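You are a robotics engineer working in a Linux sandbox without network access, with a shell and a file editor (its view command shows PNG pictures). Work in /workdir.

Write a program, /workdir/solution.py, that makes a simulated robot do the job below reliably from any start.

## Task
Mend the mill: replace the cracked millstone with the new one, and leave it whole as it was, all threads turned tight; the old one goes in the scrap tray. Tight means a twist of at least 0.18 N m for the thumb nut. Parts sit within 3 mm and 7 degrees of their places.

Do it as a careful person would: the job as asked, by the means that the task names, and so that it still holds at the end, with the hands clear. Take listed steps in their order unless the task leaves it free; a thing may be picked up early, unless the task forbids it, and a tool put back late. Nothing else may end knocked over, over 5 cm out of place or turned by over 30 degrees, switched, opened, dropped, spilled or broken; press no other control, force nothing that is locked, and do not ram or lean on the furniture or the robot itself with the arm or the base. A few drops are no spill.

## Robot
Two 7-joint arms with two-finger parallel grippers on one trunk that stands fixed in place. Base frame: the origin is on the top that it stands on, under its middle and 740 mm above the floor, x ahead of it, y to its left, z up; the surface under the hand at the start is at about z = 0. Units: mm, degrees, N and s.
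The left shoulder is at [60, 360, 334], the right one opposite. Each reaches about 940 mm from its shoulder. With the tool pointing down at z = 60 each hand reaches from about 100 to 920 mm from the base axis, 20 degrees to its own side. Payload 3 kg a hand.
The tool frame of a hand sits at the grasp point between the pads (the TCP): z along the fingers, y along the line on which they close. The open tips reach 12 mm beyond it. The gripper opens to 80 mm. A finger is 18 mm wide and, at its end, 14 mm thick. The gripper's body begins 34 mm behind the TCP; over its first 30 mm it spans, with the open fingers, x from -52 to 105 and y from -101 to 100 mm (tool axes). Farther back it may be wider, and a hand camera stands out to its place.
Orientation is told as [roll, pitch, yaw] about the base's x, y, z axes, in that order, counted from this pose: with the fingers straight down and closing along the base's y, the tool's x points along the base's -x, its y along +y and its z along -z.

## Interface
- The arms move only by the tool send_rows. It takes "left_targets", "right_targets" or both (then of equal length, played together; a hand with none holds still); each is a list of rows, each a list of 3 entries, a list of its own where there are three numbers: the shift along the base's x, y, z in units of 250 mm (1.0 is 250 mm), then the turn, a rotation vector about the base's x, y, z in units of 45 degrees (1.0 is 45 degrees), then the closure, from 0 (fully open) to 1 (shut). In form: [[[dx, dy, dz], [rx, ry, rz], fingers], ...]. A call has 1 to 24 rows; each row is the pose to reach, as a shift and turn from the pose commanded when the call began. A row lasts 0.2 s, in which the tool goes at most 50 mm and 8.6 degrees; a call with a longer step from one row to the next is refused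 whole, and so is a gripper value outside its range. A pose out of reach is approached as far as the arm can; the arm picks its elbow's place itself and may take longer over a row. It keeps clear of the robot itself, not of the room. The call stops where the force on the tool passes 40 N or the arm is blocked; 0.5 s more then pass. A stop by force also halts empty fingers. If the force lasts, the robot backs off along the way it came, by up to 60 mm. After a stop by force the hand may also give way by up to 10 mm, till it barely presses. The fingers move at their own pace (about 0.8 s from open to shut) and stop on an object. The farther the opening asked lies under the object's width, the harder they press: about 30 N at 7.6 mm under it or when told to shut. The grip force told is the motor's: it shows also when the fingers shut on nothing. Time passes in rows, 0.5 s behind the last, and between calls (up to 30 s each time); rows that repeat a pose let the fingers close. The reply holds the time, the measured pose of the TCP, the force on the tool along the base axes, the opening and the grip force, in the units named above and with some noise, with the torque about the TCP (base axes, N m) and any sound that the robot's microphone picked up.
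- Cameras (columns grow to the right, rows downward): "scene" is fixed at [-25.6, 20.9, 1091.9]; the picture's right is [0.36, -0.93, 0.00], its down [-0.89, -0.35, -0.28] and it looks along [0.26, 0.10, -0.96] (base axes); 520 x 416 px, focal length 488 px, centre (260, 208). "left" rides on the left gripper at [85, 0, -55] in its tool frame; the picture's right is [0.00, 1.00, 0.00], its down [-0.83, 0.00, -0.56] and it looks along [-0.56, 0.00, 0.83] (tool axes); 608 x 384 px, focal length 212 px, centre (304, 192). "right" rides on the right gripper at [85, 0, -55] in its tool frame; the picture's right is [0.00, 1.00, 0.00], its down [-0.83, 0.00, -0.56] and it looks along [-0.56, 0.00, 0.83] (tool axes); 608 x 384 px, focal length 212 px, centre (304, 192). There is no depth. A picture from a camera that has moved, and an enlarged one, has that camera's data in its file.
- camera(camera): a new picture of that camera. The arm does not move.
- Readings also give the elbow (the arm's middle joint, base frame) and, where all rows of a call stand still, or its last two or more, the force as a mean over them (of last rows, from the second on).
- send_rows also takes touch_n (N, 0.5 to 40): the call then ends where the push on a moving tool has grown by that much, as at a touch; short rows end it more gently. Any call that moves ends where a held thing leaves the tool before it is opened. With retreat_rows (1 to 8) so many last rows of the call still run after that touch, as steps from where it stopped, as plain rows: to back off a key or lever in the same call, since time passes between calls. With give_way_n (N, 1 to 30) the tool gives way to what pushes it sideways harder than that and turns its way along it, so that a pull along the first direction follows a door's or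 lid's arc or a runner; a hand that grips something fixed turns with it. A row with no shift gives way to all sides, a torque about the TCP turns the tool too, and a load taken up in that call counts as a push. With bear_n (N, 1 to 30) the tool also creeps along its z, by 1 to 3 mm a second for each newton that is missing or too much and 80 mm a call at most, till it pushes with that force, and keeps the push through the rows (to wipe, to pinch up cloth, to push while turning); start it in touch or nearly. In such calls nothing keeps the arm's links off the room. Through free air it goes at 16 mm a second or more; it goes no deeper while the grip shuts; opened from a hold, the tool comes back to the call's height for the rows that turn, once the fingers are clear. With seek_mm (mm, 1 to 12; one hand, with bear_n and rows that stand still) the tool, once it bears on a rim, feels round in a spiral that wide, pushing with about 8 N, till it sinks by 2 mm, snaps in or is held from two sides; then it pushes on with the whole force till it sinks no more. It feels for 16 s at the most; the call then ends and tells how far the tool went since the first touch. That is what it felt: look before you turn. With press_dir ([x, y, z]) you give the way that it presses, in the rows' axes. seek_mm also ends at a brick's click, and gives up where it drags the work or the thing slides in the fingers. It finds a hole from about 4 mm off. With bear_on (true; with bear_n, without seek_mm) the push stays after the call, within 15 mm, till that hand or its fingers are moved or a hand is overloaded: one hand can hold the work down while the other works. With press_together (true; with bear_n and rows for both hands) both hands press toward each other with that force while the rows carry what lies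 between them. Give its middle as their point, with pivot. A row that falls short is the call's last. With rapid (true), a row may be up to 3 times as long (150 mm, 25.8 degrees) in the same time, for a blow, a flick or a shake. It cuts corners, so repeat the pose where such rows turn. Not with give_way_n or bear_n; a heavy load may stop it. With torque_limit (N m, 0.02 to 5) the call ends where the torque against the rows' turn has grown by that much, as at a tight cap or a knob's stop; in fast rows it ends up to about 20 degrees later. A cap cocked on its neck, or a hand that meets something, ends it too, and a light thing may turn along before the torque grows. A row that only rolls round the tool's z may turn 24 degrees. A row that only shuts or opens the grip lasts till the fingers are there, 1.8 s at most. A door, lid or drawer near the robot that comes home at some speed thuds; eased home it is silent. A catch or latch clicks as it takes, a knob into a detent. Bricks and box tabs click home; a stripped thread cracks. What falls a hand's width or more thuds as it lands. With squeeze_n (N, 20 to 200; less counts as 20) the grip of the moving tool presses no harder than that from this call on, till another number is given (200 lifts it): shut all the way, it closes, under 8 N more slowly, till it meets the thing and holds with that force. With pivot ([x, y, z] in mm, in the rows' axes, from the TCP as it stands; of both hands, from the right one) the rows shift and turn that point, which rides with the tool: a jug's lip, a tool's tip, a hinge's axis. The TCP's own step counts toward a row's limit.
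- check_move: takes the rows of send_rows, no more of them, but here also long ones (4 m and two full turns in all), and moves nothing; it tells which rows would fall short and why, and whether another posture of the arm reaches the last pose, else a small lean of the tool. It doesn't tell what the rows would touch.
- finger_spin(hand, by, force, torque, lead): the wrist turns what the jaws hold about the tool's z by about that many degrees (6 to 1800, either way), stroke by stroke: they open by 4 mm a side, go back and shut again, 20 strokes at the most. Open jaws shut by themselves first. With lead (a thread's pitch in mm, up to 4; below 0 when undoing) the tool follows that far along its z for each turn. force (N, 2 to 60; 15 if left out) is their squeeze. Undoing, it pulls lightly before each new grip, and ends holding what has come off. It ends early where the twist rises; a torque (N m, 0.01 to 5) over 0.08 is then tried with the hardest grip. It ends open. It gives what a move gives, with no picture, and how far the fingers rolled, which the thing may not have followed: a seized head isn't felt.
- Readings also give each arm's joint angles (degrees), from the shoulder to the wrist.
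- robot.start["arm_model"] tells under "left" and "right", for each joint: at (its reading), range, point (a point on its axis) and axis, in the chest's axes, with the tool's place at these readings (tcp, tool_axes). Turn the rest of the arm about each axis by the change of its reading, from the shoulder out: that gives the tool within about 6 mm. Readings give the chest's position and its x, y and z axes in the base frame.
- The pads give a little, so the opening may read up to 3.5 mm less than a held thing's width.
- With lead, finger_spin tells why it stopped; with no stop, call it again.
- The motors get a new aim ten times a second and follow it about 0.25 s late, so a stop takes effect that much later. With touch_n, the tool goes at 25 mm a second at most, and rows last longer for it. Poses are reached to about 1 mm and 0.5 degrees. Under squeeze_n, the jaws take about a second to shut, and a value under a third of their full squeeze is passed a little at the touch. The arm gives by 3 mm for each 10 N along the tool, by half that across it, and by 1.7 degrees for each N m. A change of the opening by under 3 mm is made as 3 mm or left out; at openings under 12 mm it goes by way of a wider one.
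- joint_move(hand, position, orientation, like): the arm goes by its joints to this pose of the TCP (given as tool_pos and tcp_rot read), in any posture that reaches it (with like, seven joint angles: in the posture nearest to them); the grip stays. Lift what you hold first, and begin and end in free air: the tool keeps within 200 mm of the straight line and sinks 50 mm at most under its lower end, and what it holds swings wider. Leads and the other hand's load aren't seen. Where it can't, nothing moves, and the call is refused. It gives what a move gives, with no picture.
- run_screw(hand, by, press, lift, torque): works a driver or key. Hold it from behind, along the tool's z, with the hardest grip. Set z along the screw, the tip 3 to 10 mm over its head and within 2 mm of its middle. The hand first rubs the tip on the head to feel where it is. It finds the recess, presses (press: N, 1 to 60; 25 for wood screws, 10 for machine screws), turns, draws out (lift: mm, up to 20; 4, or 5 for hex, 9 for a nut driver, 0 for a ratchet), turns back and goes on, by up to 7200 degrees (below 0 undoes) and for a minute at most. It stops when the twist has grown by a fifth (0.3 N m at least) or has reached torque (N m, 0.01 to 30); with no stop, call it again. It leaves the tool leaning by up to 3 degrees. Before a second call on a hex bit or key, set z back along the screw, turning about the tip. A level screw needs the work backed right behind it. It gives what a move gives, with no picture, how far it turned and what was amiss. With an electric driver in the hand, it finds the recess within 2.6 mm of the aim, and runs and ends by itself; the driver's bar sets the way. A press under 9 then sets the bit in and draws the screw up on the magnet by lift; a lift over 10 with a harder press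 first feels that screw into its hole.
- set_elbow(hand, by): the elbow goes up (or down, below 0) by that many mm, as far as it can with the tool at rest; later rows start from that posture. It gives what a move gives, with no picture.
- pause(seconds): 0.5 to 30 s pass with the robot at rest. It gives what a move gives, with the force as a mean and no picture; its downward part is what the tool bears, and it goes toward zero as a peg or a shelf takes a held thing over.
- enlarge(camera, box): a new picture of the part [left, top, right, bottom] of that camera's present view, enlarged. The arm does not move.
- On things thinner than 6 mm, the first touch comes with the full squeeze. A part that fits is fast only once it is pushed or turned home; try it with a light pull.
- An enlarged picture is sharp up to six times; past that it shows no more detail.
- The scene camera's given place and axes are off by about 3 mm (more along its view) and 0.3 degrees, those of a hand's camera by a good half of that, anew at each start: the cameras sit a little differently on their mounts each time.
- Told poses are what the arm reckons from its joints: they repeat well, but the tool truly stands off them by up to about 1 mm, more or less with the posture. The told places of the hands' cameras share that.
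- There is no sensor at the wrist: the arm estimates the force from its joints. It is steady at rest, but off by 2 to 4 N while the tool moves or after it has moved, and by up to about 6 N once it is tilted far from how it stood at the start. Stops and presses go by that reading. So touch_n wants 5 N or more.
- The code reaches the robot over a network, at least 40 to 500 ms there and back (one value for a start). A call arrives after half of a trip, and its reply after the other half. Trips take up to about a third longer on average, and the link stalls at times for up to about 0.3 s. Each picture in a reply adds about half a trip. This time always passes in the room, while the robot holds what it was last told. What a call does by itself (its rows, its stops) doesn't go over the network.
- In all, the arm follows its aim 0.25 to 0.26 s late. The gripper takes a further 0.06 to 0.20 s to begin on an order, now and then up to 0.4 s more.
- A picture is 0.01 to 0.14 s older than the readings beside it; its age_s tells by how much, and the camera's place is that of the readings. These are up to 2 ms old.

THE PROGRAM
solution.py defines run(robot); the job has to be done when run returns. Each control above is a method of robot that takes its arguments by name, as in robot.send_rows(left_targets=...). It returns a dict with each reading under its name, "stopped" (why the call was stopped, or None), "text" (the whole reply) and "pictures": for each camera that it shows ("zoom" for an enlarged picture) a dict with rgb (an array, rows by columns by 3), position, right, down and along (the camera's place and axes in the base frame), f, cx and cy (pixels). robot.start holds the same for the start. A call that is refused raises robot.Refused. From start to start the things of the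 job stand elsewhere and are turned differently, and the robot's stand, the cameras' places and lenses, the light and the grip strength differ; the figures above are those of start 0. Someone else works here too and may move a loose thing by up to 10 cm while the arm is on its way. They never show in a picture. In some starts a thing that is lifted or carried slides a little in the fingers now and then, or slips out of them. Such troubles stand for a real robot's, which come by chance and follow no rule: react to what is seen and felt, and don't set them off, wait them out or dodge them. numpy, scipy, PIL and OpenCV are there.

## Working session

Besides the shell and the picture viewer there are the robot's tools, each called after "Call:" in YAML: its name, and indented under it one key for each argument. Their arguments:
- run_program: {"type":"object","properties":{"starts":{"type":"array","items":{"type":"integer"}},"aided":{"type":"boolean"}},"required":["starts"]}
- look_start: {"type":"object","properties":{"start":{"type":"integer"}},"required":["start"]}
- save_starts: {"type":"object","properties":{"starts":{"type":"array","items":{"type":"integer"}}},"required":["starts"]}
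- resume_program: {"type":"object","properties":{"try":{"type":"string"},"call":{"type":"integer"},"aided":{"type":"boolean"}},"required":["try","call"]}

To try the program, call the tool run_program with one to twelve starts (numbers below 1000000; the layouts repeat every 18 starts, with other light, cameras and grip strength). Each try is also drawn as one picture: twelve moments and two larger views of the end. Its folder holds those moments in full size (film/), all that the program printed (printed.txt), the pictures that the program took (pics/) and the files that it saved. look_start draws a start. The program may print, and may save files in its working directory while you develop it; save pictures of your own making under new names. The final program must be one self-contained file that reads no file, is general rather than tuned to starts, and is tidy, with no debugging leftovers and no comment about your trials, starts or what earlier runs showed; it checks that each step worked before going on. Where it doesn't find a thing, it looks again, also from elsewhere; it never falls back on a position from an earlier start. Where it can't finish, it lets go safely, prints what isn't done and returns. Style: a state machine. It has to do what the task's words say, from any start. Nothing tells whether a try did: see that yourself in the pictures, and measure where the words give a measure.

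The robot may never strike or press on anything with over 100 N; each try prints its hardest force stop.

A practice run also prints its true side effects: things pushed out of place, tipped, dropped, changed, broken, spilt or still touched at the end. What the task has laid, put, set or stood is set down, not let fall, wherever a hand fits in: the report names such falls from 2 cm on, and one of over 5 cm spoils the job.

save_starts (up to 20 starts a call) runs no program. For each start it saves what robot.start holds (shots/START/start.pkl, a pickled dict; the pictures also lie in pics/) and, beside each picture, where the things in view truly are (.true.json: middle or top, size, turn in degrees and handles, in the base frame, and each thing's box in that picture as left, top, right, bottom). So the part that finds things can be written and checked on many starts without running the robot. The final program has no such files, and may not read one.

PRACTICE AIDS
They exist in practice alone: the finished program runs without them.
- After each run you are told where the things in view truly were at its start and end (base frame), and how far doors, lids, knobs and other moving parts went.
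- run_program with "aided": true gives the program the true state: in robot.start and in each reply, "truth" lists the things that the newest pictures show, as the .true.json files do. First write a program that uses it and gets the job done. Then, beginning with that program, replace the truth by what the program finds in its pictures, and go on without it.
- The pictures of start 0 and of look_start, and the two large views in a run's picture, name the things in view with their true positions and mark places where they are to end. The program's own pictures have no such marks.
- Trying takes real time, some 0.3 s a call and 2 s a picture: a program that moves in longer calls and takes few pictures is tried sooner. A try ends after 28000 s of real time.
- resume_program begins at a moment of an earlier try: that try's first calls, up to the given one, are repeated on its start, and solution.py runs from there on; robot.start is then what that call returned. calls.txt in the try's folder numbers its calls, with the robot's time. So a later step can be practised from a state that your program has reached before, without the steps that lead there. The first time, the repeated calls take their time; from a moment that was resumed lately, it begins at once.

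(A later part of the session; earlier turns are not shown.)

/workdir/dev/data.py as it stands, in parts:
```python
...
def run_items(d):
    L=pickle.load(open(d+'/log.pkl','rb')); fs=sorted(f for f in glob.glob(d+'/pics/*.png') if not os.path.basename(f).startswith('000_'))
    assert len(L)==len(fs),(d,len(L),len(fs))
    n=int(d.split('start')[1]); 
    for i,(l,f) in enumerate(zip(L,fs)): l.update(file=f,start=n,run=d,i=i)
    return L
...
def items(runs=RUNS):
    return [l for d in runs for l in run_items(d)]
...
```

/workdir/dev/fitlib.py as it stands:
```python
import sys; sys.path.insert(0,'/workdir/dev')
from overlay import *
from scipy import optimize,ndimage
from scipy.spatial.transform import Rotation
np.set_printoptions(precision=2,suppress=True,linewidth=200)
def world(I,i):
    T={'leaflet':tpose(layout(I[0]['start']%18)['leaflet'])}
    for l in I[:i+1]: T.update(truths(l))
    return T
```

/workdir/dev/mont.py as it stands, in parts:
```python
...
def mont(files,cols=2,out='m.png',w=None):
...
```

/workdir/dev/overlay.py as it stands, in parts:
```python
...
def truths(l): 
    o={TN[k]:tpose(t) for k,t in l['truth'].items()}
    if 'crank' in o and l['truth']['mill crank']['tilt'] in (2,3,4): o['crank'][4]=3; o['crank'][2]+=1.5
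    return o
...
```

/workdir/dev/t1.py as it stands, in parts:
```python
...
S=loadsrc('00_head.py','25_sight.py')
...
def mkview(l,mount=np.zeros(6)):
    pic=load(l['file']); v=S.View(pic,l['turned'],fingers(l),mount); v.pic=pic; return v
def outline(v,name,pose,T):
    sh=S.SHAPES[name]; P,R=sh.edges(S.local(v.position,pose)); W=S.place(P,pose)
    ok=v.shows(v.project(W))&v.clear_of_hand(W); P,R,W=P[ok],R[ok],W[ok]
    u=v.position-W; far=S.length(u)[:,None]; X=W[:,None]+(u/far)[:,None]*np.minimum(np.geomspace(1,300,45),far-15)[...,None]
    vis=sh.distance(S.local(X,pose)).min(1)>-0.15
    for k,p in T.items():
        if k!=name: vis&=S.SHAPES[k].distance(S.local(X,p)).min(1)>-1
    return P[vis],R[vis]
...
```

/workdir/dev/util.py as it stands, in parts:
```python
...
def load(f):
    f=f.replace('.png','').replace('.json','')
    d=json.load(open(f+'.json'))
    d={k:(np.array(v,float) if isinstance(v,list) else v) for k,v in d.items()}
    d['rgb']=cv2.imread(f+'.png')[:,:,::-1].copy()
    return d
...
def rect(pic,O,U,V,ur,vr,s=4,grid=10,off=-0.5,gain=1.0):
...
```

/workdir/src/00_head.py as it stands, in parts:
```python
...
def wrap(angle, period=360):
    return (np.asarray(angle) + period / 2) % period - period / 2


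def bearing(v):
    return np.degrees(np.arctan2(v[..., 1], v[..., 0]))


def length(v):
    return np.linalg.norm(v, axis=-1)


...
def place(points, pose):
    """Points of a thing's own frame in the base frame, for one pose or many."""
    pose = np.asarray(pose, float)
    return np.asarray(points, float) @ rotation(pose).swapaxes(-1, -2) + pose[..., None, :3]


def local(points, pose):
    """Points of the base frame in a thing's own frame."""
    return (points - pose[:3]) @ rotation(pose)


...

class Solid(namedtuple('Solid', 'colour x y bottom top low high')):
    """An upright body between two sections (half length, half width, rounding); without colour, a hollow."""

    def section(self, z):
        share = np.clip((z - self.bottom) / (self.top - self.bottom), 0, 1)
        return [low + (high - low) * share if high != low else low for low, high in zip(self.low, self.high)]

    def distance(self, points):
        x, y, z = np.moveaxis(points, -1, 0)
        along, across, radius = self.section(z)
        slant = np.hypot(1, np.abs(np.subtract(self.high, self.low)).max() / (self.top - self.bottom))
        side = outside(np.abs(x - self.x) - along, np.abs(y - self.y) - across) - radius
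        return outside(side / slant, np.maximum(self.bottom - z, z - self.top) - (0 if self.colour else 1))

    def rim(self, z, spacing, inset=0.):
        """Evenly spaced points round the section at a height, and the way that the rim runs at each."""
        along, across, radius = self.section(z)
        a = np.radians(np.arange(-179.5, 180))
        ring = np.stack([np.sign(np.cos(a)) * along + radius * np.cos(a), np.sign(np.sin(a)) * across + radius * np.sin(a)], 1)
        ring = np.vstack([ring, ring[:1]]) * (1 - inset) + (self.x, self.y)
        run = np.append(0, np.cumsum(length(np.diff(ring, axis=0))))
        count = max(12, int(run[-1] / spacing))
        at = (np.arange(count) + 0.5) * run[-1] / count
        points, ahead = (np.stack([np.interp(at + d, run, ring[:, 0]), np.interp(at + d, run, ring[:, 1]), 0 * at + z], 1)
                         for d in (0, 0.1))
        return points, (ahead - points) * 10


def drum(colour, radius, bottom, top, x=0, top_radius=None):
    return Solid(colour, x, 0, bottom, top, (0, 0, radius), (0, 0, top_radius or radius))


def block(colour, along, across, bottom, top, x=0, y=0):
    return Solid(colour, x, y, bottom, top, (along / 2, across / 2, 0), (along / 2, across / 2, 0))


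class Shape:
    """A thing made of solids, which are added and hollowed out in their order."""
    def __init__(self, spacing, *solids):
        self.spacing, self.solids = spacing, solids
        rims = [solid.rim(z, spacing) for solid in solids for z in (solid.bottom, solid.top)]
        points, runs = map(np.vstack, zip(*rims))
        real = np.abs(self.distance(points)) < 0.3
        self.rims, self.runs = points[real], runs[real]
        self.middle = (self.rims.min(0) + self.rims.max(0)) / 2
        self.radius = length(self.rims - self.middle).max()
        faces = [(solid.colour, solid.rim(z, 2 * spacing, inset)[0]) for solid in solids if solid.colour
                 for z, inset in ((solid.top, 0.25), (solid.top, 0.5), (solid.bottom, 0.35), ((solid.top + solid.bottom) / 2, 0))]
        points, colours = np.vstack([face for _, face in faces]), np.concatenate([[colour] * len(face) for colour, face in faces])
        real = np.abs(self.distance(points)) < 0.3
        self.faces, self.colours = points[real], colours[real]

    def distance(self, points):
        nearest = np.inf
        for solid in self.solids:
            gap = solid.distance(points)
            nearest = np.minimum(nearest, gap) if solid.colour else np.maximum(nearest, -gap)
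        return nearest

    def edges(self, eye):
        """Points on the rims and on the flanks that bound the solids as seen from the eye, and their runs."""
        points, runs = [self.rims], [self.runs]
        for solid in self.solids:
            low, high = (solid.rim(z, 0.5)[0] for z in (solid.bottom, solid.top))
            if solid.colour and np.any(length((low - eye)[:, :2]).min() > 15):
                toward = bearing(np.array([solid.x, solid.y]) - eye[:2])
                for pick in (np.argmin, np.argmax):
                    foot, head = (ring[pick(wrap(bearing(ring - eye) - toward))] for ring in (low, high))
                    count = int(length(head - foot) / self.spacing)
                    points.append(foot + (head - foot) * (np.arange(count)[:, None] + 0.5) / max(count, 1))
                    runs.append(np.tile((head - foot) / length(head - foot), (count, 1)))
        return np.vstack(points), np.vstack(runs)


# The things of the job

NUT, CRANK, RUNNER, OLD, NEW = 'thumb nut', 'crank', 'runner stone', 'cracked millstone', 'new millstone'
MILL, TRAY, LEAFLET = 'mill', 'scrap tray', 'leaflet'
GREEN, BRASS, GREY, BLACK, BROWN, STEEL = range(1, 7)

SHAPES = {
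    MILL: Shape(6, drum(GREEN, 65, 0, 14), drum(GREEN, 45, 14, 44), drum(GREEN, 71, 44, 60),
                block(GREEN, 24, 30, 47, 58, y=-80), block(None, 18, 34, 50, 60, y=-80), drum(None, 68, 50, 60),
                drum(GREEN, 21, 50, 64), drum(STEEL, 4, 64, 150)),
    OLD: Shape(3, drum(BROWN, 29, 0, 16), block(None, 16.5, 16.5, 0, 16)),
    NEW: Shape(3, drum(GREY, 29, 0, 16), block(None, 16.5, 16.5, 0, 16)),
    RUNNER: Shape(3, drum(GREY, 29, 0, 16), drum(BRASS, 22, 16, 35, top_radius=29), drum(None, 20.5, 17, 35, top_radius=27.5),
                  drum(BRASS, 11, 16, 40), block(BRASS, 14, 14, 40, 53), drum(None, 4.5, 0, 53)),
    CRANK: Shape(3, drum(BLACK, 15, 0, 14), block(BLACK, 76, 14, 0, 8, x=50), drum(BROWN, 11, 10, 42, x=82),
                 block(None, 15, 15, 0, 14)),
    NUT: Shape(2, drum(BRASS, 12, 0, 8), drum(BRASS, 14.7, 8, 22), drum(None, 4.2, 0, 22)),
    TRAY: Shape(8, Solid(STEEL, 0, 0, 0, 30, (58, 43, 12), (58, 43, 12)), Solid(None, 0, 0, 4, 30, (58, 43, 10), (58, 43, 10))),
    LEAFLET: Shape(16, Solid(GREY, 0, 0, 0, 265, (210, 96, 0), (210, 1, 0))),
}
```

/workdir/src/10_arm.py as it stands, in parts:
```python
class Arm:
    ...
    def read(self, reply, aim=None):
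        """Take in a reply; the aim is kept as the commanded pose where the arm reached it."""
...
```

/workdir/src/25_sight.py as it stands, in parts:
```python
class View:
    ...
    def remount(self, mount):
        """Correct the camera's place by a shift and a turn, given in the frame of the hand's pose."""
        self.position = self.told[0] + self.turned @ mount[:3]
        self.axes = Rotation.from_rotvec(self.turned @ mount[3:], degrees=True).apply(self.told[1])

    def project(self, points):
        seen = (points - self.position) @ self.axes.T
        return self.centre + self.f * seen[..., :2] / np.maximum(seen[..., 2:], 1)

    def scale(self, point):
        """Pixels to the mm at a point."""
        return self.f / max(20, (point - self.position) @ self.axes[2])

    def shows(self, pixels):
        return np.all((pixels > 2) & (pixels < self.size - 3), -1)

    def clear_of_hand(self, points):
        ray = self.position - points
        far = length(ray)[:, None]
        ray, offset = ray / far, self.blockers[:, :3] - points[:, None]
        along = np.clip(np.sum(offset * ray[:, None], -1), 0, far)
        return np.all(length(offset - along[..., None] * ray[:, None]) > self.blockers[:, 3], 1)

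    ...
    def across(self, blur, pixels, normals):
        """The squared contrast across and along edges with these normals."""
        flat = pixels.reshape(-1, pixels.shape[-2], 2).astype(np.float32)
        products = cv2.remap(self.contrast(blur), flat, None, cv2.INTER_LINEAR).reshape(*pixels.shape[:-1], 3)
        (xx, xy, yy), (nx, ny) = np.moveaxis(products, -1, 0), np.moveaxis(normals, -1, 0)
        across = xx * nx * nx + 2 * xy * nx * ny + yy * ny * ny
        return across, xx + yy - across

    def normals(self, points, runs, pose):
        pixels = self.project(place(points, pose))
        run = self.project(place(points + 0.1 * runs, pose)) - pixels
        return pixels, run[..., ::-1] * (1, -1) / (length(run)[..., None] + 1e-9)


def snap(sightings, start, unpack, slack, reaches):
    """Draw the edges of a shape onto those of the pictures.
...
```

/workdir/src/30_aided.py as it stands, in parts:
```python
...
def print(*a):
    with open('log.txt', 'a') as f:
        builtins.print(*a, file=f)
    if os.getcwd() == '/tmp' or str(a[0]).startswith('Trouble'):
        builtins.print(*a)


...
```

View /workdir/m.png

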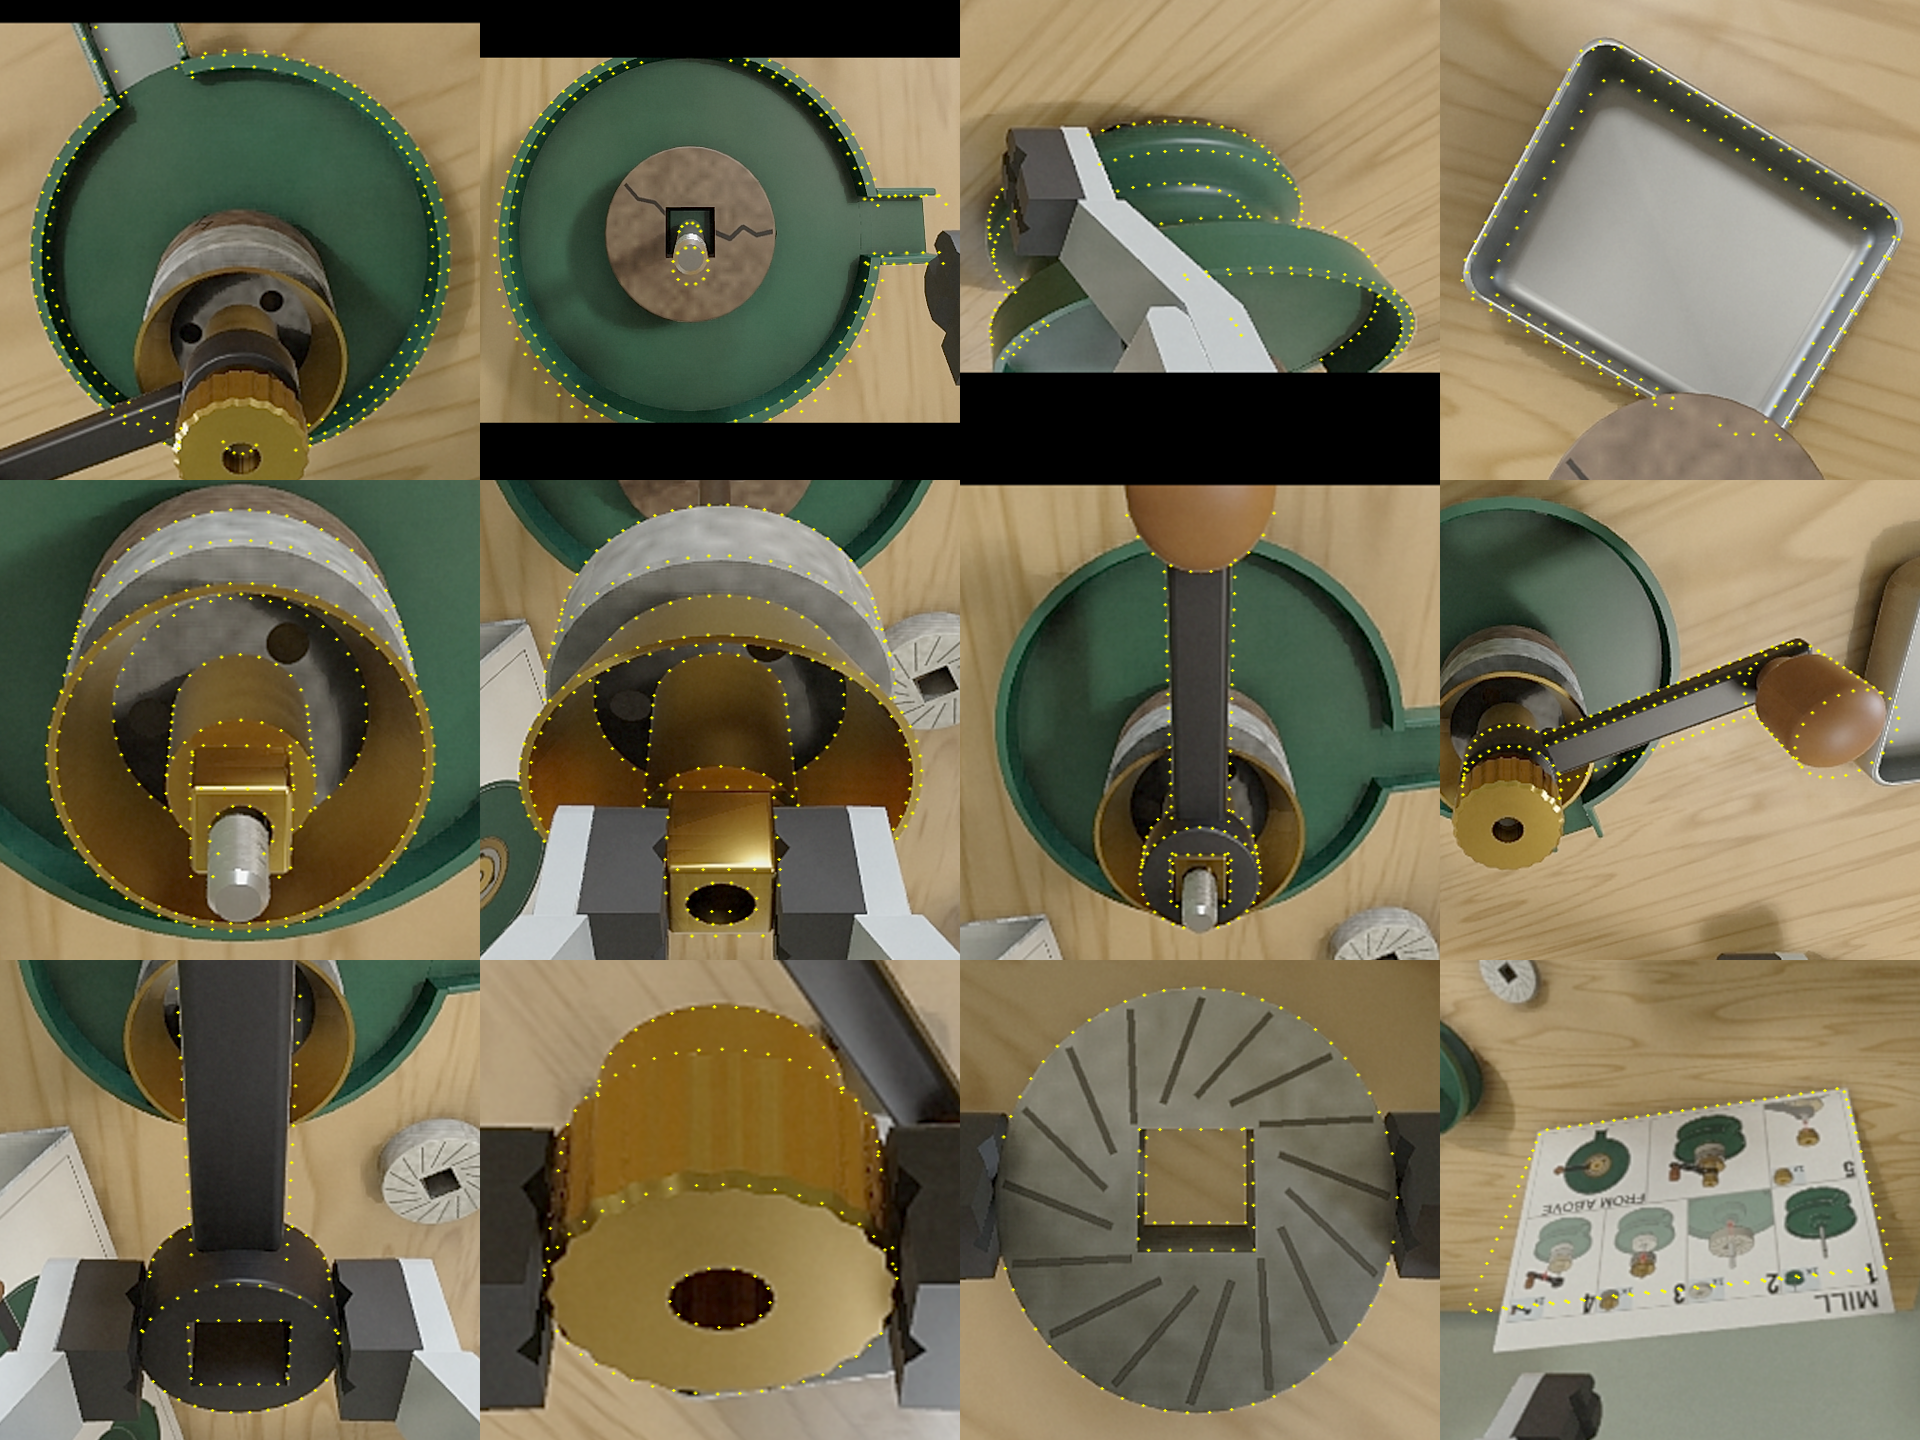

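```bash
cd /workdir && cat > dev/t2.py <<'E'
from t1 import *
import pickle
def cal2(I):
    sight=[];V=[]; mill=world(I,5)['mill']
    for l in I[:26]:
        ks={'find mill':('runner stone','thumb nut'),'find thumb nut':('runner stone','thumb nut'),'find crank':('runner stone',),'find runner stone':('runner stone',),'find cracked millstone':('cracked millstone',)}.get(l['tag'])
        T=world(I,l['i'])
        if not ks or np.hypot(*(l['pose']-mill)[:2])>10 or l['held']: continue
        v=mkview(l); V.append(v)
        for k in ks:
            z={'runner stone':80,'thumb nut':134,'cracked millstone':64}[k]
            if abs(T[k][2]-z)>1.5: continue
            P,R=outline(v,k,T[k],T); sight.append((v,P+(0,0,z),R))
    def unpack(x):
        for v in V: v.remount(x[3:])
        return np.array([x[0],x[1],0,x[2],0])
    x=S.snap(sight,np.r_[mill[[0,1,3]],np.zeros(6)],unpack,np.r_[10,10,10,2,2,2,.1,.1,.1],(4,3,2,1.5,1,1))
    return unpack(x),x[3:]
if __name__=='__main__':
    C={}
    for d in RUNS:
        I=run_items(d); C[d]=cal2(I); print(d[-11:],C[d][0]-world(I,5)['mill'],C[d][1])
    print(np.mean([c[1] for c in C.values()],0),np.std([c[1] for c in C.values()],0))
    pickle.dump(C,open('/workdir/dev/cal.pkl','wb'))
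    ims=[]
    for d in RUNS[5:7]:
        I=run_items(d); mill,mount=C[d]
        for l in I:
            if l['i'] in (3,4) or l['tag']=='find cracked millstone' and l['pose'][2]>190:
                v=mkview(l,mount); pic=dict(v.pic,position=v.position,right=v.axes[0],down=v.axes[1],along=v.axes[2]); a=np.radians(mill[3])
                from util import rect
                ims.append(rect(pic,[*mill[:2],60],[np.cos(a),np.sin(a),0],[-np.sin(a),np.cos(a),0],(-80,80),(-100,80),4,10,gain=1.5))
    mont(ims[:6],3,'m.png')
E
python dev/t2.py
```

```text
/014_start1 [-0.24  0.28  0.    0.57  0.  ] [ 1.34 -1.29 -2.74  0.1   0.19 -0.  ]
014_start11 [-1.   -0.54  0.   -0.08  0.  ] [-0.14  0.29  0.31  0.26  0.21 -0.22]
014_start14 [-0.66 -0.53  0.   -1.21  0.  ] [ 0.94  1.41 -3.05 -0.04  0.09 -0.36]
/014_start3 [-0.22 -1.11  0.   -0.91  0.  ] [-0.86  1.3  -0.29 -0.19 -0.09  0.12]
/014_start8 [-0.45 -0.14  0.    1.51  0.  ] [-1.81 -1.57  1.71  0.12  0.09 -0.02]
017_start18 [ 0.04 -0.83  0.   -0.12  0.  ] [ 1.4   1.09  1.38 -0.19  0.11 -0.02]
017_start20 [ 0.08  0.5   0.   -0.35  0.  ] [-0.63  1.39  0.36  0.15  0.34 -0.12]
017_start22 [ 0.29 -0.4   0.    0.04  0.  ] [ 2.41 -0.34  1.54  0.01  0.19  0.24]
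017_start23 [ 0.69 -0.49  0.    0.84  0.  ] [ 0.18 -0.75  1.43 -0.03  0.3  -0.33]
017_start24 [-0.41  0.53  0.   -0.58  0.  ] [-0.08  0.22  1.02 -0.1   0.1  -0.12]
017_start25 [ 0.11 -0.32  0.    0.84  0.  ] [ 1.36 -0.18  1.01  0.04  0.12 -0.08]
017_start26 [ 0.23 -0.41  0.    0.19  0.  ] [ 3.46 -0.04 -0.89 -0.09  0.19  0.02]
017_start27 [ 0.14 -0.41  0.    1.25  0.  ] [ 1.19  0.56  0.75  0.16  0.22 -0.45]
017_start29 [-0.71 -0.27  0.   -0.26  0.  ] [ 0.45 -0.   -1.24 -0.05  0.11  0.16]
017_start31 [ 0.83 -0.26  0.    0.19  0.  ] [ 0.68  1.13  1.48 -0.02  0.16 -0.15]
017_start33 [0.44 0.02 0.   0.14 0.  ] [ 0.81 -0.73 -2.06  0.26  0.02  0.09]
017_start35 [-0.84 -0.42  0.    0.17  0.  ] [ 0.66 -0.27  1.68 -0.05  0.14  0.08]
[ 0.67  0.13  0.14  0.02  0.14 -0.07] [1.2  0.9  1.54 0.13 0.1  0.18]
```

```bash
cd /workdir && cat > dev/t3.py <<'E'
from t1 import *
C=pickle.load(open('/workdir/dev/cal.pkl','rb'))
def gfit(cases,curve,x0,reaches=(2,1.5,1,1),names=None):
    # cases: (view,pose,T,name); curve(x)->points in thing frame (list of polylines dense)
    x=np.array(x0,float)
    for reach in reaches:
        M=[]
        for v,pose,T,name in cases:
            P,R=curve(x); W=S.place(P,pose); ok=v.shows(v.project(W))&v.clear_of_hand(W)
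            u=v.position-W; far=S.length(u)[:,None]; X=W[:,None]+(u/far)[:,None]*np.minimum(np.geomspace(3,300,45),far-15)[...,None]
            for k,p in T.items():
                if k!=name: ok&=S.SHAPES[k].distance(S.local(X,p)).min(1)>0
            if ok.sum()<3: continue
            q,n=v.normals(P[ok],R[ok],pose); sc=v.scale(W[ok].mean(0)); st=np.linspace(-1,1,41)*max(reach*sc,2)
            a,b=v.across(1,q[:,None]+st[:,None]*n[:,None],n[:,None]); s=np.sqrt(np.maximum(a-b,0)); best=s.argmax(1); pk=s.max(1)
            M.append((v,pose,ok,q+st[best,None]*n,n*(pk/(pk+.25)*(best%40>0)/sc)[:,None]))
        def res(x):
            P,_=curve(x); return np.concatenate([np.sum((v.project(S.place(P[ok],pose))-t)*n,1) for v,pose,ok,t,n in M])
        r=optimize.least_squares(res,x,loss='cauchy',f_scale=.2*reach); x=r.x
    return x,np.median(np.abs(r.fun)),len(r.fun)
def circ(x,a=np.radians(np.arange(-65,246,5))): return np.c_[x[0]*np.cos(a),x[0]*np.sin(a),0*a+x[1]],np.c_[-np.sin(a),np.cos(a),0*a]
def segs(*S_):
    P=[];R=[]
    for a,b in S_:
        a,b=np.array(a,float),np.array(b,float); t=np.linspace(.15,.85,10)[:,None]; P.append(a+(b-a)*t); R.append(np.tile((b-a)/np.linalg.norm(b-a),(10,1)))
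    return np.vstack(P),np.vstack(R)
if __name__=='__main__':
    mc=[];tc=[];lc=[];cc=[];sc=[]
    for d in RUNS:
        I=run_items(d); mill,mount=C[d]
        for l in I[:30]:
            T=world(I,l['i'])
            if l['tag'] in('find mill','find cracked millstone','find runner stone') and not l['held'] and np.hypot(*(l['pose']-mill)[:2])<10: 
                m=mill.copy(); m[3]=T['mill'][3]; mc.append((mkview(l,mount),m,T,'mill'))
                if l['tag']!='find mill': sc.append(mc[-1])
            if l['tag'] in('find scrap tray',) or l['tag']=='find cracked millstone' and l['pose'][2]<150: tc.append((mkview(l,mount),T['scrap tray'],T,'scrap tray'))
            if l['i']<3: lc.append((mkview(l,mount*(l['i']>0)),T['leaflet'],{},'leaflet'))
            if l['tag']=='find crank' and T['crank'][2]<5: cc.append((mkview(l,mount),T['crank'],T,'crank'))
    print('outer',gfit(mc,circ,[70,60])); print('inner',gfit(mc,circ,[66.5,60])); print('floor',gfit(mc,circ,[66.5,50]))
    print('spout',gfit(mc,lambda x:segs(((x[0],-72,x[1]),(x[0],-92,x[1])),((-x[0],-72,x[1]),(-x[0],-92,x[1]))),[12,58]))
    print('spout in',gfit(mc,lambda x:segs(((x[0],-72,x[1]),(x[0],-92,x[1])),((-x[0],-72,x[1]),(-x[0],-92,x[1]))),[10,58],(1,1)))
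    print('spout end',gfit(mc,lambda x:segs(((9,x[0],x[1]),(-9,x[0],x[1]))),[-92,49],(4,3,2,1)))
    print('spindle',gfit(sc,lambda x:circ([x[0],x[1]],np.radians(np.arange(0,360,15))),[3,150],(1,.7,.5)))
    box=lambda x:segs(((-x[0],x[1],x[2]),(x[0],x[1],x[2])),((-x[0],-x[1],x[2]),(x[0],-x[1],x[2])),((x[0],-x[1],x[2]),(x[0],x[1],x[2])),((-x[0],-x[1],x[2]),(-x[0],x[1],x[2])))
    print('tray',gfit(tc,box,[70,55,30])); print('tray floor',gfit(tc,lambda x:box([*x,4]),[60,45],(4,3,2)))
    for sg in (1,-1):
      for y0 in (96,60,30,0,-30,-60):
        print('leaf',sg,y0,gfit(lc,lambda x:segs(((-x[0],x[1],0),(x[0],x[1],0)),((-x[0],x[2],x[3]),(x[0],x[2],x[3])),((x[0],x[1],0),(x[0],x[2],x[3])),((-x[0],x[1],0),(-x[0],x[2],x[3]))),[210,96*sg,y0,265],(20,12,6,4))) if sg==-1 else None
    print('arm',gfit(cc,lambda x:segs(((15,x[0],8),(70,x[0],8)),((15,-x[0],8),(70,-x[0],8))),[6.5]))
    print('hub',gfit(cc,lambda x:circ([x[0],x[1]],np.radians(np.arange(40,320,10))),[15,14]))
E
python dev/t3.py
```

```text
outer (array([70.55, 59.4 ]), np.float64(0.19376279027848217), 4258)
inner (array([67.11, 59.61]), np.float64(0.16598604186551982), 4355)
floor (array([66.05, 48.62]), np.float64(0.15377674308797945), 4449)
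spout (array([12.01, 59.12]), np.float64(0.1774813295053643), 1372)
spout in (array([11.1 , 55.54]), np.float64(0.15562372504311983), 1384)
spout end (array([-93.07,  41.9 ]), np.float64(0.19203901066605836), 599)
spindle (array([  2.95, 150.49]), np.float64(0.051780674673017994), 792)
tray (array([70.13, 54.24, 26.01]), np.float64(0.20771083202213222), 954)
tray floor (array([61.72, 49.25]), np.float64(0.15817954902603865), 1093)
leaf -1 96 (array([211.55, -96.72,  66.41, 289.57]), np.float64(0.5548507447015911), 1563)
leaf -1 60 (array([211.69, -96.74,  52.84, 266.27]), np.float64(0.7594919406364873), 1616)
leaf -1 30 (array([211.7 , -96.73,  52.84, 266.25]), np.float64(0.7686343015184574), 1616)
leaf -1 0 (array([211.64, -96.7 ,  36.59, 238.4 ]), np.float64(0.6261290779864375), 1685)
leaf -1 -30 (array([211.71, -96.66,  24.41, 219.03]), np.float64(0.567723113667197), 1719)
leaf -1 -60 (array([211.58, -96.44, -48.02, 255.62]), np.float64(0.1446362687283861), 1659)
arm (array([6.25]), np.float64(0.2071849916427671), 320)
hub (array([14.6 , 13.02]), np.float64(0.2510676178962541), 448)
```

View /workdir/m.png

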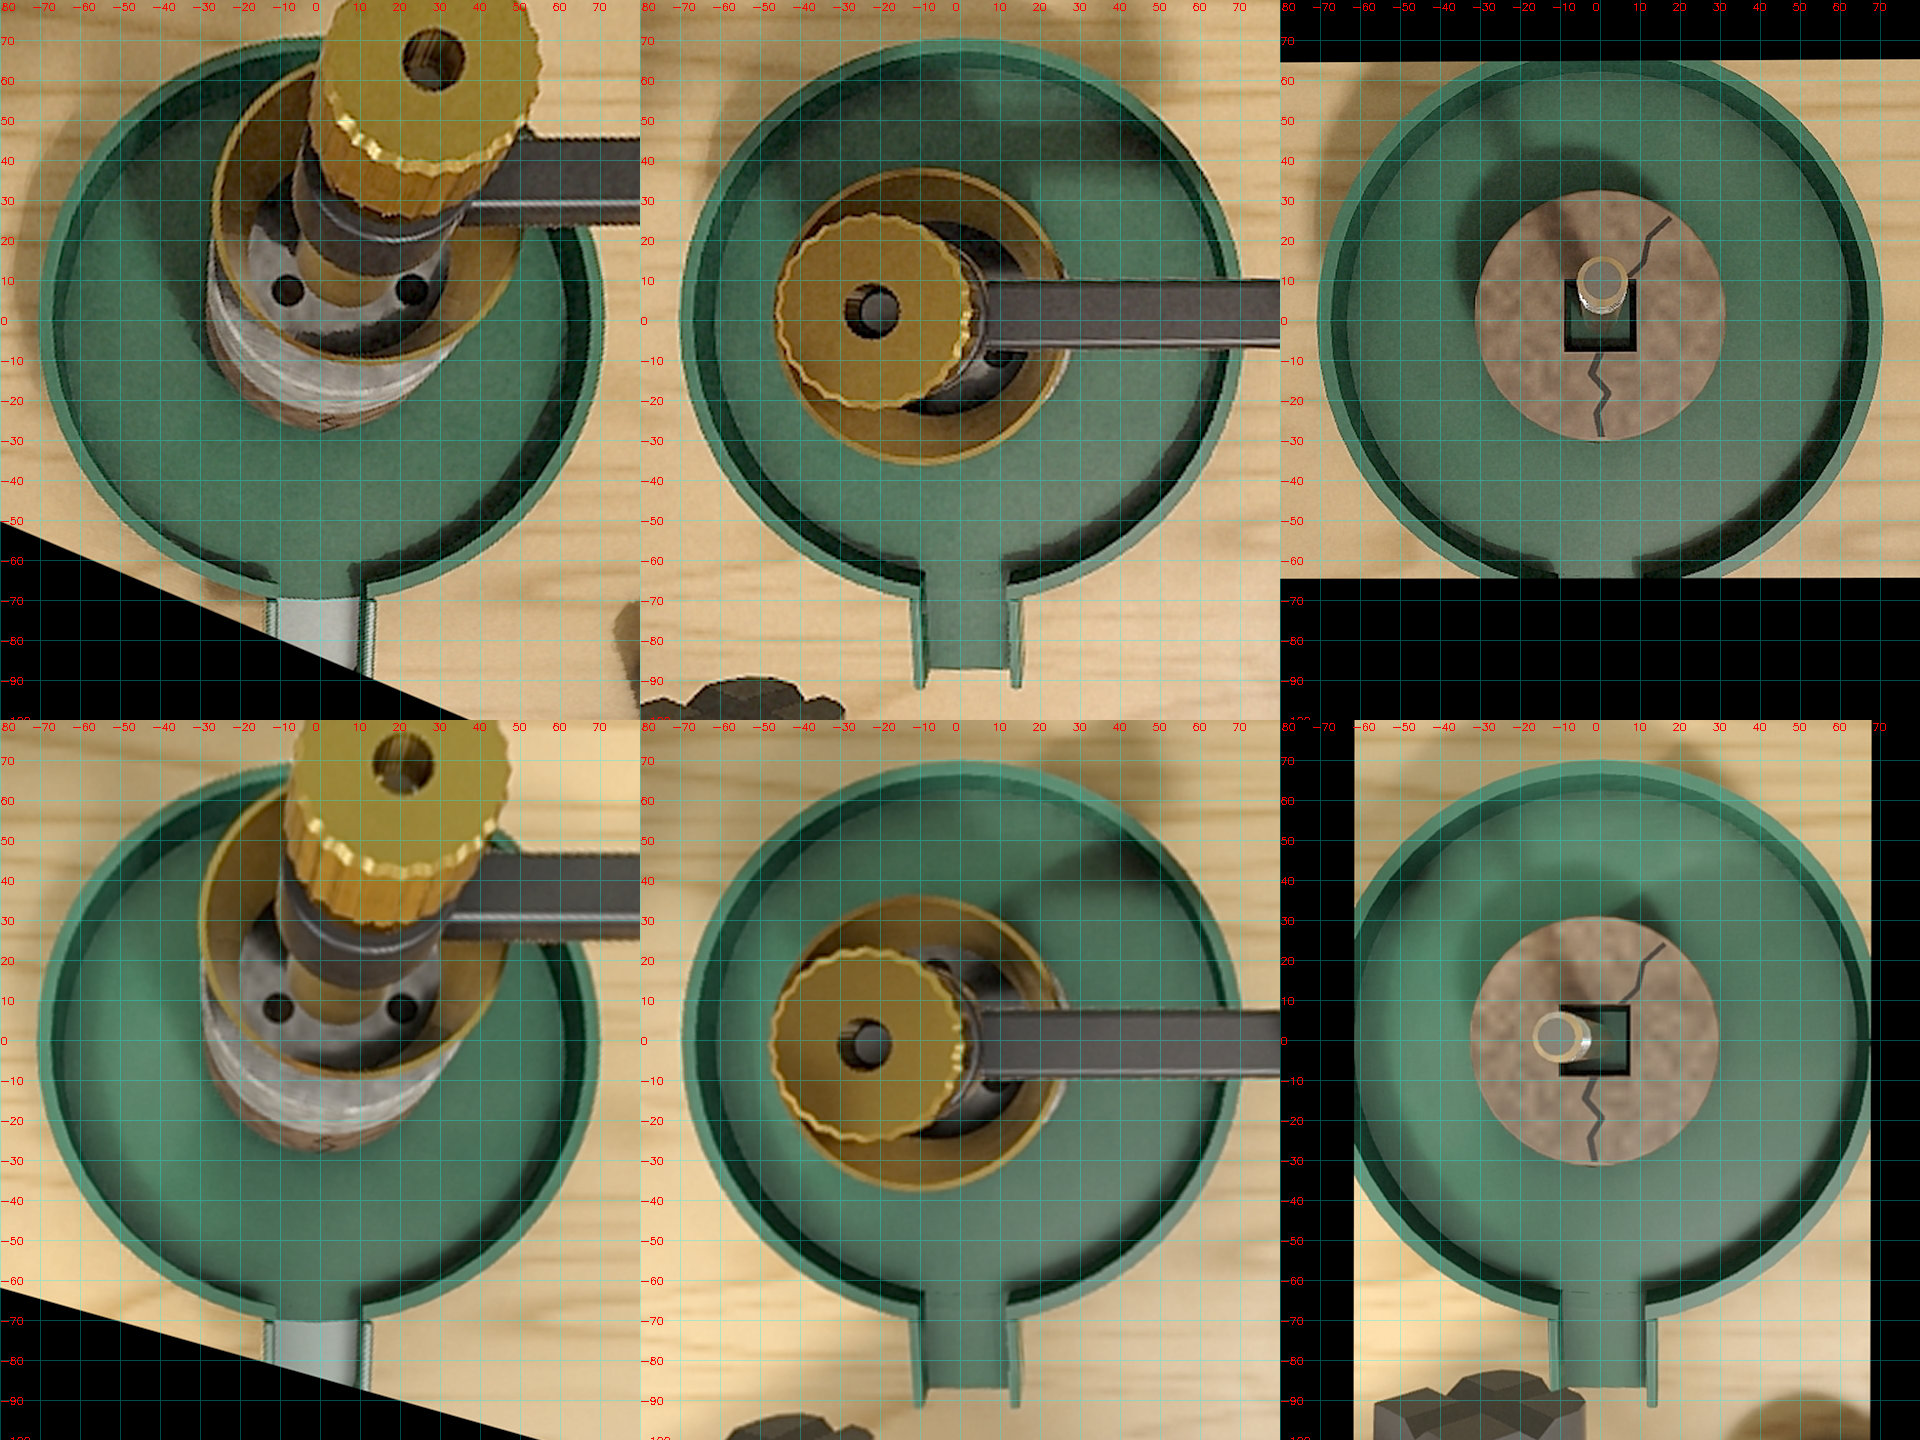

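```bash
cd /workdir && python - <<'E'
p='src/00_head.py'; s=open(p).read()
def sub(a,b):
    global s
    assert a in s,a
    s=s.replace(a,b)
sub("""class Solid(namedtuple('Solid', 'colour x y bottom top low high')):
    \"\"\"An upright body between two sections (half length, half width, rounding); without colour, a hollow.\"\"\"
""","""class Solid(namedtuple('Solid', 'colour x bottom top low high')):
    \"\"\"A body between two level sections (y, half length, half width, rounding); without colour, a hollow.\"\"\"
""")
sub("        along, across, radius = self.section(z)\n        slant","        middle, along, across, radius = self.section(z)\n        slant")
sub("np.abs(y - self.y) - across","np.abs(y - middle) - across")
sub("        along, across, radius = self.section(z)\n        a =","        middle, along, across, radius = self.section(z)\n        a =")
sub("+ (self.x, self.y)","+ (self.x, middle)")
sub("return Solid(colour, x, 0, bottom, top, (0, 0, radius), (0, 0, top_radius or radius))","return Solid(colour, x, bottom, top, (0, 0, 0, radius), (0, 0, 0, top_radius or radius))")
sub("return Solid(colour, x, y, bottom, top, (along / 2, across / 2, 0), (along / 2, across / 2, 0))","return Solid(colour, x, bottom, top, (y, along / 2, across / 2, 0), (y, along / 2, across / 2, 0))")
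i=s.index("    def edges(self, eye)"); j=s.index("# The things of the job")
s=s[:i]+'''    def edges(self, eye):
        """Points on the rims and on the flanks that bound the solids as seen from the eye, and their runs."""
        points, runs = [self.rims], [self.runs]
        for low, high in self.rings:
            toward = bearing(low.mean(0) - eye)
            for pick in (np.argmin, np.argmax):
                foot, head = (ring[pick(wrap(bearing(ring - eye) - toward))] for ring in (low, high))
                count = int(length(head - foot) / self.spacing) * (length((head - foot)[:2]) < 0.6 * (head - foot)[2])
                points.append(foot + (head - foot) * (np.arange(count)[:, None] + 0.5) / max(count, 1))
                runs.append(np.tile((head - foot) / length(head - foot), (count, 1)))
        return np.vstack(points), np.vstack(runs)


'''+s[j:]
sub("        self.middle =","        self.rings = [[solid.rim(z, spacing / 6)[0] for z in (solid.bottom, solid.top)] for solid in solids if solid.colour]\n        self.middle =")
i=s.index("SHAPES = {")
s=s[:i]+'''SHAPES = {
    MILL: Shape(6, drum(GREEN, 65, 0, 14), drum(GREEN, 45, 14, 44), drum(GREEN, 70.6, 44, 59.5),
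                block(GREEN, 25, 28, 45, 57, y=-79), block(None, 20, 34, 48, 60, y=-79), drum(None, 66, 48.6, 59.5, top_radius=67.1),
                drum(GREEN, 21, 48, 64), drum(STEEL, 4, 64, 149.5)),
    OLD: Shape(3, drum(BROWN, 29, 0, 16), block(None, 16.5, 16.5, 0, 16)),
    NEW: Shape(3, drum(GREY, 29, 0, 16), block(None, 16.5, 16.5, 0, 16)),
    RUNNER: Shape(3, drum(GREY, 29, 0, 16), drum(BRASS, 22, 16, 35, top_radius=29), drum(None, 20.5, 17, 35, top_radius=27.5),
                  drum(BRASS, 11, 16, 40), block(BRASS, 14, 14, 40, 53), drum(None, 4.5, 0, 53)),
    CRANK: Shape(3, drum(BLACK, 14.8, 0, 13.6), block(BLACK, 76, 13, 0, 8, x=50), drum(BROWN, 11, 12, 40, x=82),
                 block(None, 15, 15, 0, 14)),
    NUT: Shape(2, drum(BRASS, 12, 0, 8), drum(BRASS, 14.7, 8, 22), drum(None, 4.2, 0, 22)),
    TRAY: Shape(8, Solid(STEEL, 0, 0, 29, (0, 58, 43, 10), (0, 58, 43, 12)), Solid(None, 0, 4, 29, (0, 53, 40, 9), (0, 58, 43, 9.5))),
    LEAFLET: Shape(16, Solid(GREY, 0, 0, 257, (0, 211, 96, 0), (-47, 211, 1, 0))),
}
'''
open(p,'w').write(s)
s=open('dev/t1.py').read()
s=s.replace("def outline(v,name,pose,T):\n    sh=S.SHAPES[name]; P,R=sh.edges(S.local(v.position,pose));","def outline(v,name,pose,T,faces=False):\n    sh=S.SHAPES[name]; P,R=(sh.faces,sh.colours) if faces else sh.edges(S.local(v.position,pose));")
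open('dev/t1.py','w').write(s)
E
cat > dev/t4.py <<'E'
from t1 import *
C=pickle.load(open('/workdir/dev/cal.pkl','rb'))
D={}
rng=np.random.default_rng(0)
for d in RUNS:
    I=run_items(d); mill,mount=C[d]
    for l in I:
        if l['tag'].split()[0] not in('survey','wide','find','left') : continue
        T=world(I,l['i']); now=truths(l); v=mkview(l,mount*(l['i']>0)); tone=cv2.GaussianBlur(v.tone,(0,0),.8)
        def samp(W): q=v.project(W).round().astype(int); return tone[q[:,1],q[:,0]]
        W=np.c_[rng.uniform(120,mill[0]+330,600),rng.uniform(-300,350,600),np.zeros(600)]
        W=W[v.shows(v.project(W))&v.clear_of_hand(W)]
        u=v.position-W; far=S.length(u)[:,None]; X=W[:,None]+(u/far)[:,None]*np.minimum(np.linspace(0,300,40),far-15)[...,None]; ok=np.ones(len(W),bool)
        for k,p in T.items(): ok&=S.SHAPES[k].distance(S.local(X,p)).min(1)>6
        if ok.sum()>3: D.setdefault(('wood',0),[]).append(np.c_[samp(W[ok])[:40],np.full(min(40,ok.sum()),RUNS.index(d))])
        for k,p in now.items():
            if k==l['held'] or p[4]>5: continue
            if v.scale(p[:3])<.35: continue
            P,c=outline(v,k,p,T,True)
            for col in set(c):
                Q=P[c==col]; Q=Q[rng.permutation(len(Q))[:25]]
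                D.setdefault((k,col),[]).append(np.c_[samp(S.place(Q,p)),np.full(len(Q),RUNS.index(d))])
D={k:np.vstack(v) for k,v in D.items()}; pickle.dump(D,open('/workdir/dev/col.pkl','wb'))
ims=[]
for k,x in D.items():
    im=np.zeros((300,600,3),np.uint8)
    for ref,ch in ((D['wood',0],2),(x,1)):
        h=np.histogram2d(ref[:,2],ref[:,1],(300,300),((-.4,1.6),(-.9,1.1)))[0]; h=cv2.GaussianBlur(h,(0,0),1); im[:,:300,ch]=255*(h/h.max())[::-1]**.35
        h=np.histogram2d(ref[:,2],ref[:,0],(300,300),((-.4,1.6),(2,5.7)))[0]; h=cv2.GaussianBlur(h,(0,0),1); im[:,300:,ch]=255*(h/h.max())[::-1]**.35
    im[:,135]=im[240]=im[:,300]=90
    cv2.putText(im,str(k[0])+' '+str(k[1]),(5,15),0,.6,(255,255,255),1); ims.append(im)
    print(k,len(x),*[np.percentile(x[:,j],[5,50,95]) for j in range(3)])
mont(ims,3,'/workdir/m.png')
E
python dev/t4.py
```

```text
('wood', 0) 18424 [4.29 4.85 5.19] [0.13 0.2  0.28] [0.21 0.42 0.62]
('new millstone', np.int64(3)) 6133 [3.93 4.94 5.28] [-0.18  0.04  0.19] [0.06 0.13 0.39]
('runner stone', np.int64(2)) 5624 [2.57 3.75 4.67] [0.02 0.21 0.52] [0.04 0.38 1.16]
('runner stone', np.int64(3)) 5879 [2.64 4.17 4.86] [-0.06  0.07  0.26] [0.04 0.17 0.49]
('crank', np.int64(4)) 6222 [3.04 3.69 4.58] [-0.03  0.08  0.38] [0.01 0.14 0.67]
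('crank', np.int64(5)) 4500 [3.67 4.3  4.87] [0.24 0.43 0.57] [0.26 0.57 0.74]
('thumb nut', np.int64(2)) 6536 [3.59 4.21 5.31] [0.07 0.29 0.55] [0.31 1.01 1.41]
('cracked millstone', np.int64(5)) 3499 [3.13 4.05 4.66] [-0.13  0.17  0.29] [0.07 0.26 0.4 ]
('scrap tray', np.int64(6)) 1157 [3.74 4.24 4.87] [0.08 0.23 0.33] [0.15 0.45 0.6 ]
('mill', np.int64(1)) 3935 [3.05 3.97 4.86] [-0.51 -0.12  0.2 ] [0.12 0.36 0.54]
('mill', np.int64(6)) 4893 [3.07 4.37 5.  ] [0.01 0.14 0.37] [0.08 0.26 1.02]
('leaflet', np.int64(3)) 302 [3.93 5.   5.36] [-0.2   0.04  0.19] [0.05 0.12 0.46]
```

```bash
cd /workdir && python - <<'E'
p='src/00_head.py'; s=open(p).read()
i=s.index("        faces = [(solid"); j=s.index("        points, colours = np.vstack")
s=s[:i]+'''        faces = [(solid.colour or solids[0].colour, solid.rim(z, 2 * spacing, inset)[0]) for solid in solids
                 for z, inset in [*itertools.product((solid.bottom, solid.top), (0.2, 0.45)), ((solid.top + solid.bottom) / 2, 0)]
                 if solid.colour or inset]
'''+s[j:]
open(p,'w').write(s)
E
sed -i 's/min(1)>-1$/min(1)>-0.15/' dev/t1.py; python dev/t4.py
```

```text
('wood', 0) 18389 [4.3  4.85 5.19] [0.13 0.2  0.28] [0.21 0.42 0.62]
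('new millstone', np.int64(3)) 6065 [4.   4.93 5.28] [-0.07  0.04  0.18] [0.06 0.13 0.37]
('runner stone', np.int64(2)) 6164 [2.47 3.66 4.54] [0.02 0.15 0.45] [0.05 0.25 1.11]
('runner stone', np.int64(3)) 6748 [2.62 4.06 4.82] [-0.04  0.08  0.29] [0.05 0.19 0.6 ]
('crank', np.int64(4)) 6254 [3.   3.68 4.58] [-0.03  0.09  0.34] [0.01 0.15 0.57]
('crank', np.int64(5)) 4496 [3.67 4.31 4.87] [0.23 0.42 0.56] [0.26 0.57 0.74]
('thumb nut', np.int64(2)) 6550 [3.6  4.21 5.31] [0.07 0.29 0.55] [0.3  1.01 1.41]
('cracked millstone', np.int64(5)) 3385 [3.14 4.1  4.68] [-0.13  0.17  0.29] [0.08 0.26 0.39]
('scrap tray', np.int64(6)) 1134 [3.76 4.25 4.88] [0.09 0.23 0.33] [0.15 0.45 0.6 ]
('mill', np.int64(1)) 5233 [3.12 4.03 4.84] [-0.54 -0.18  0.19] [0.14 0.32 0.53]
('mill', np.int64(6)) 4406 [2.99 4.4  4.96] [0.01 0.13 0.39] [0.08 0.25 0.96]
('leaflet', np.int64(3)) 302 [3.88 4.94 5.36] [-0.25  0.04  0.2 ] [0.06 0.13 0.47]
```

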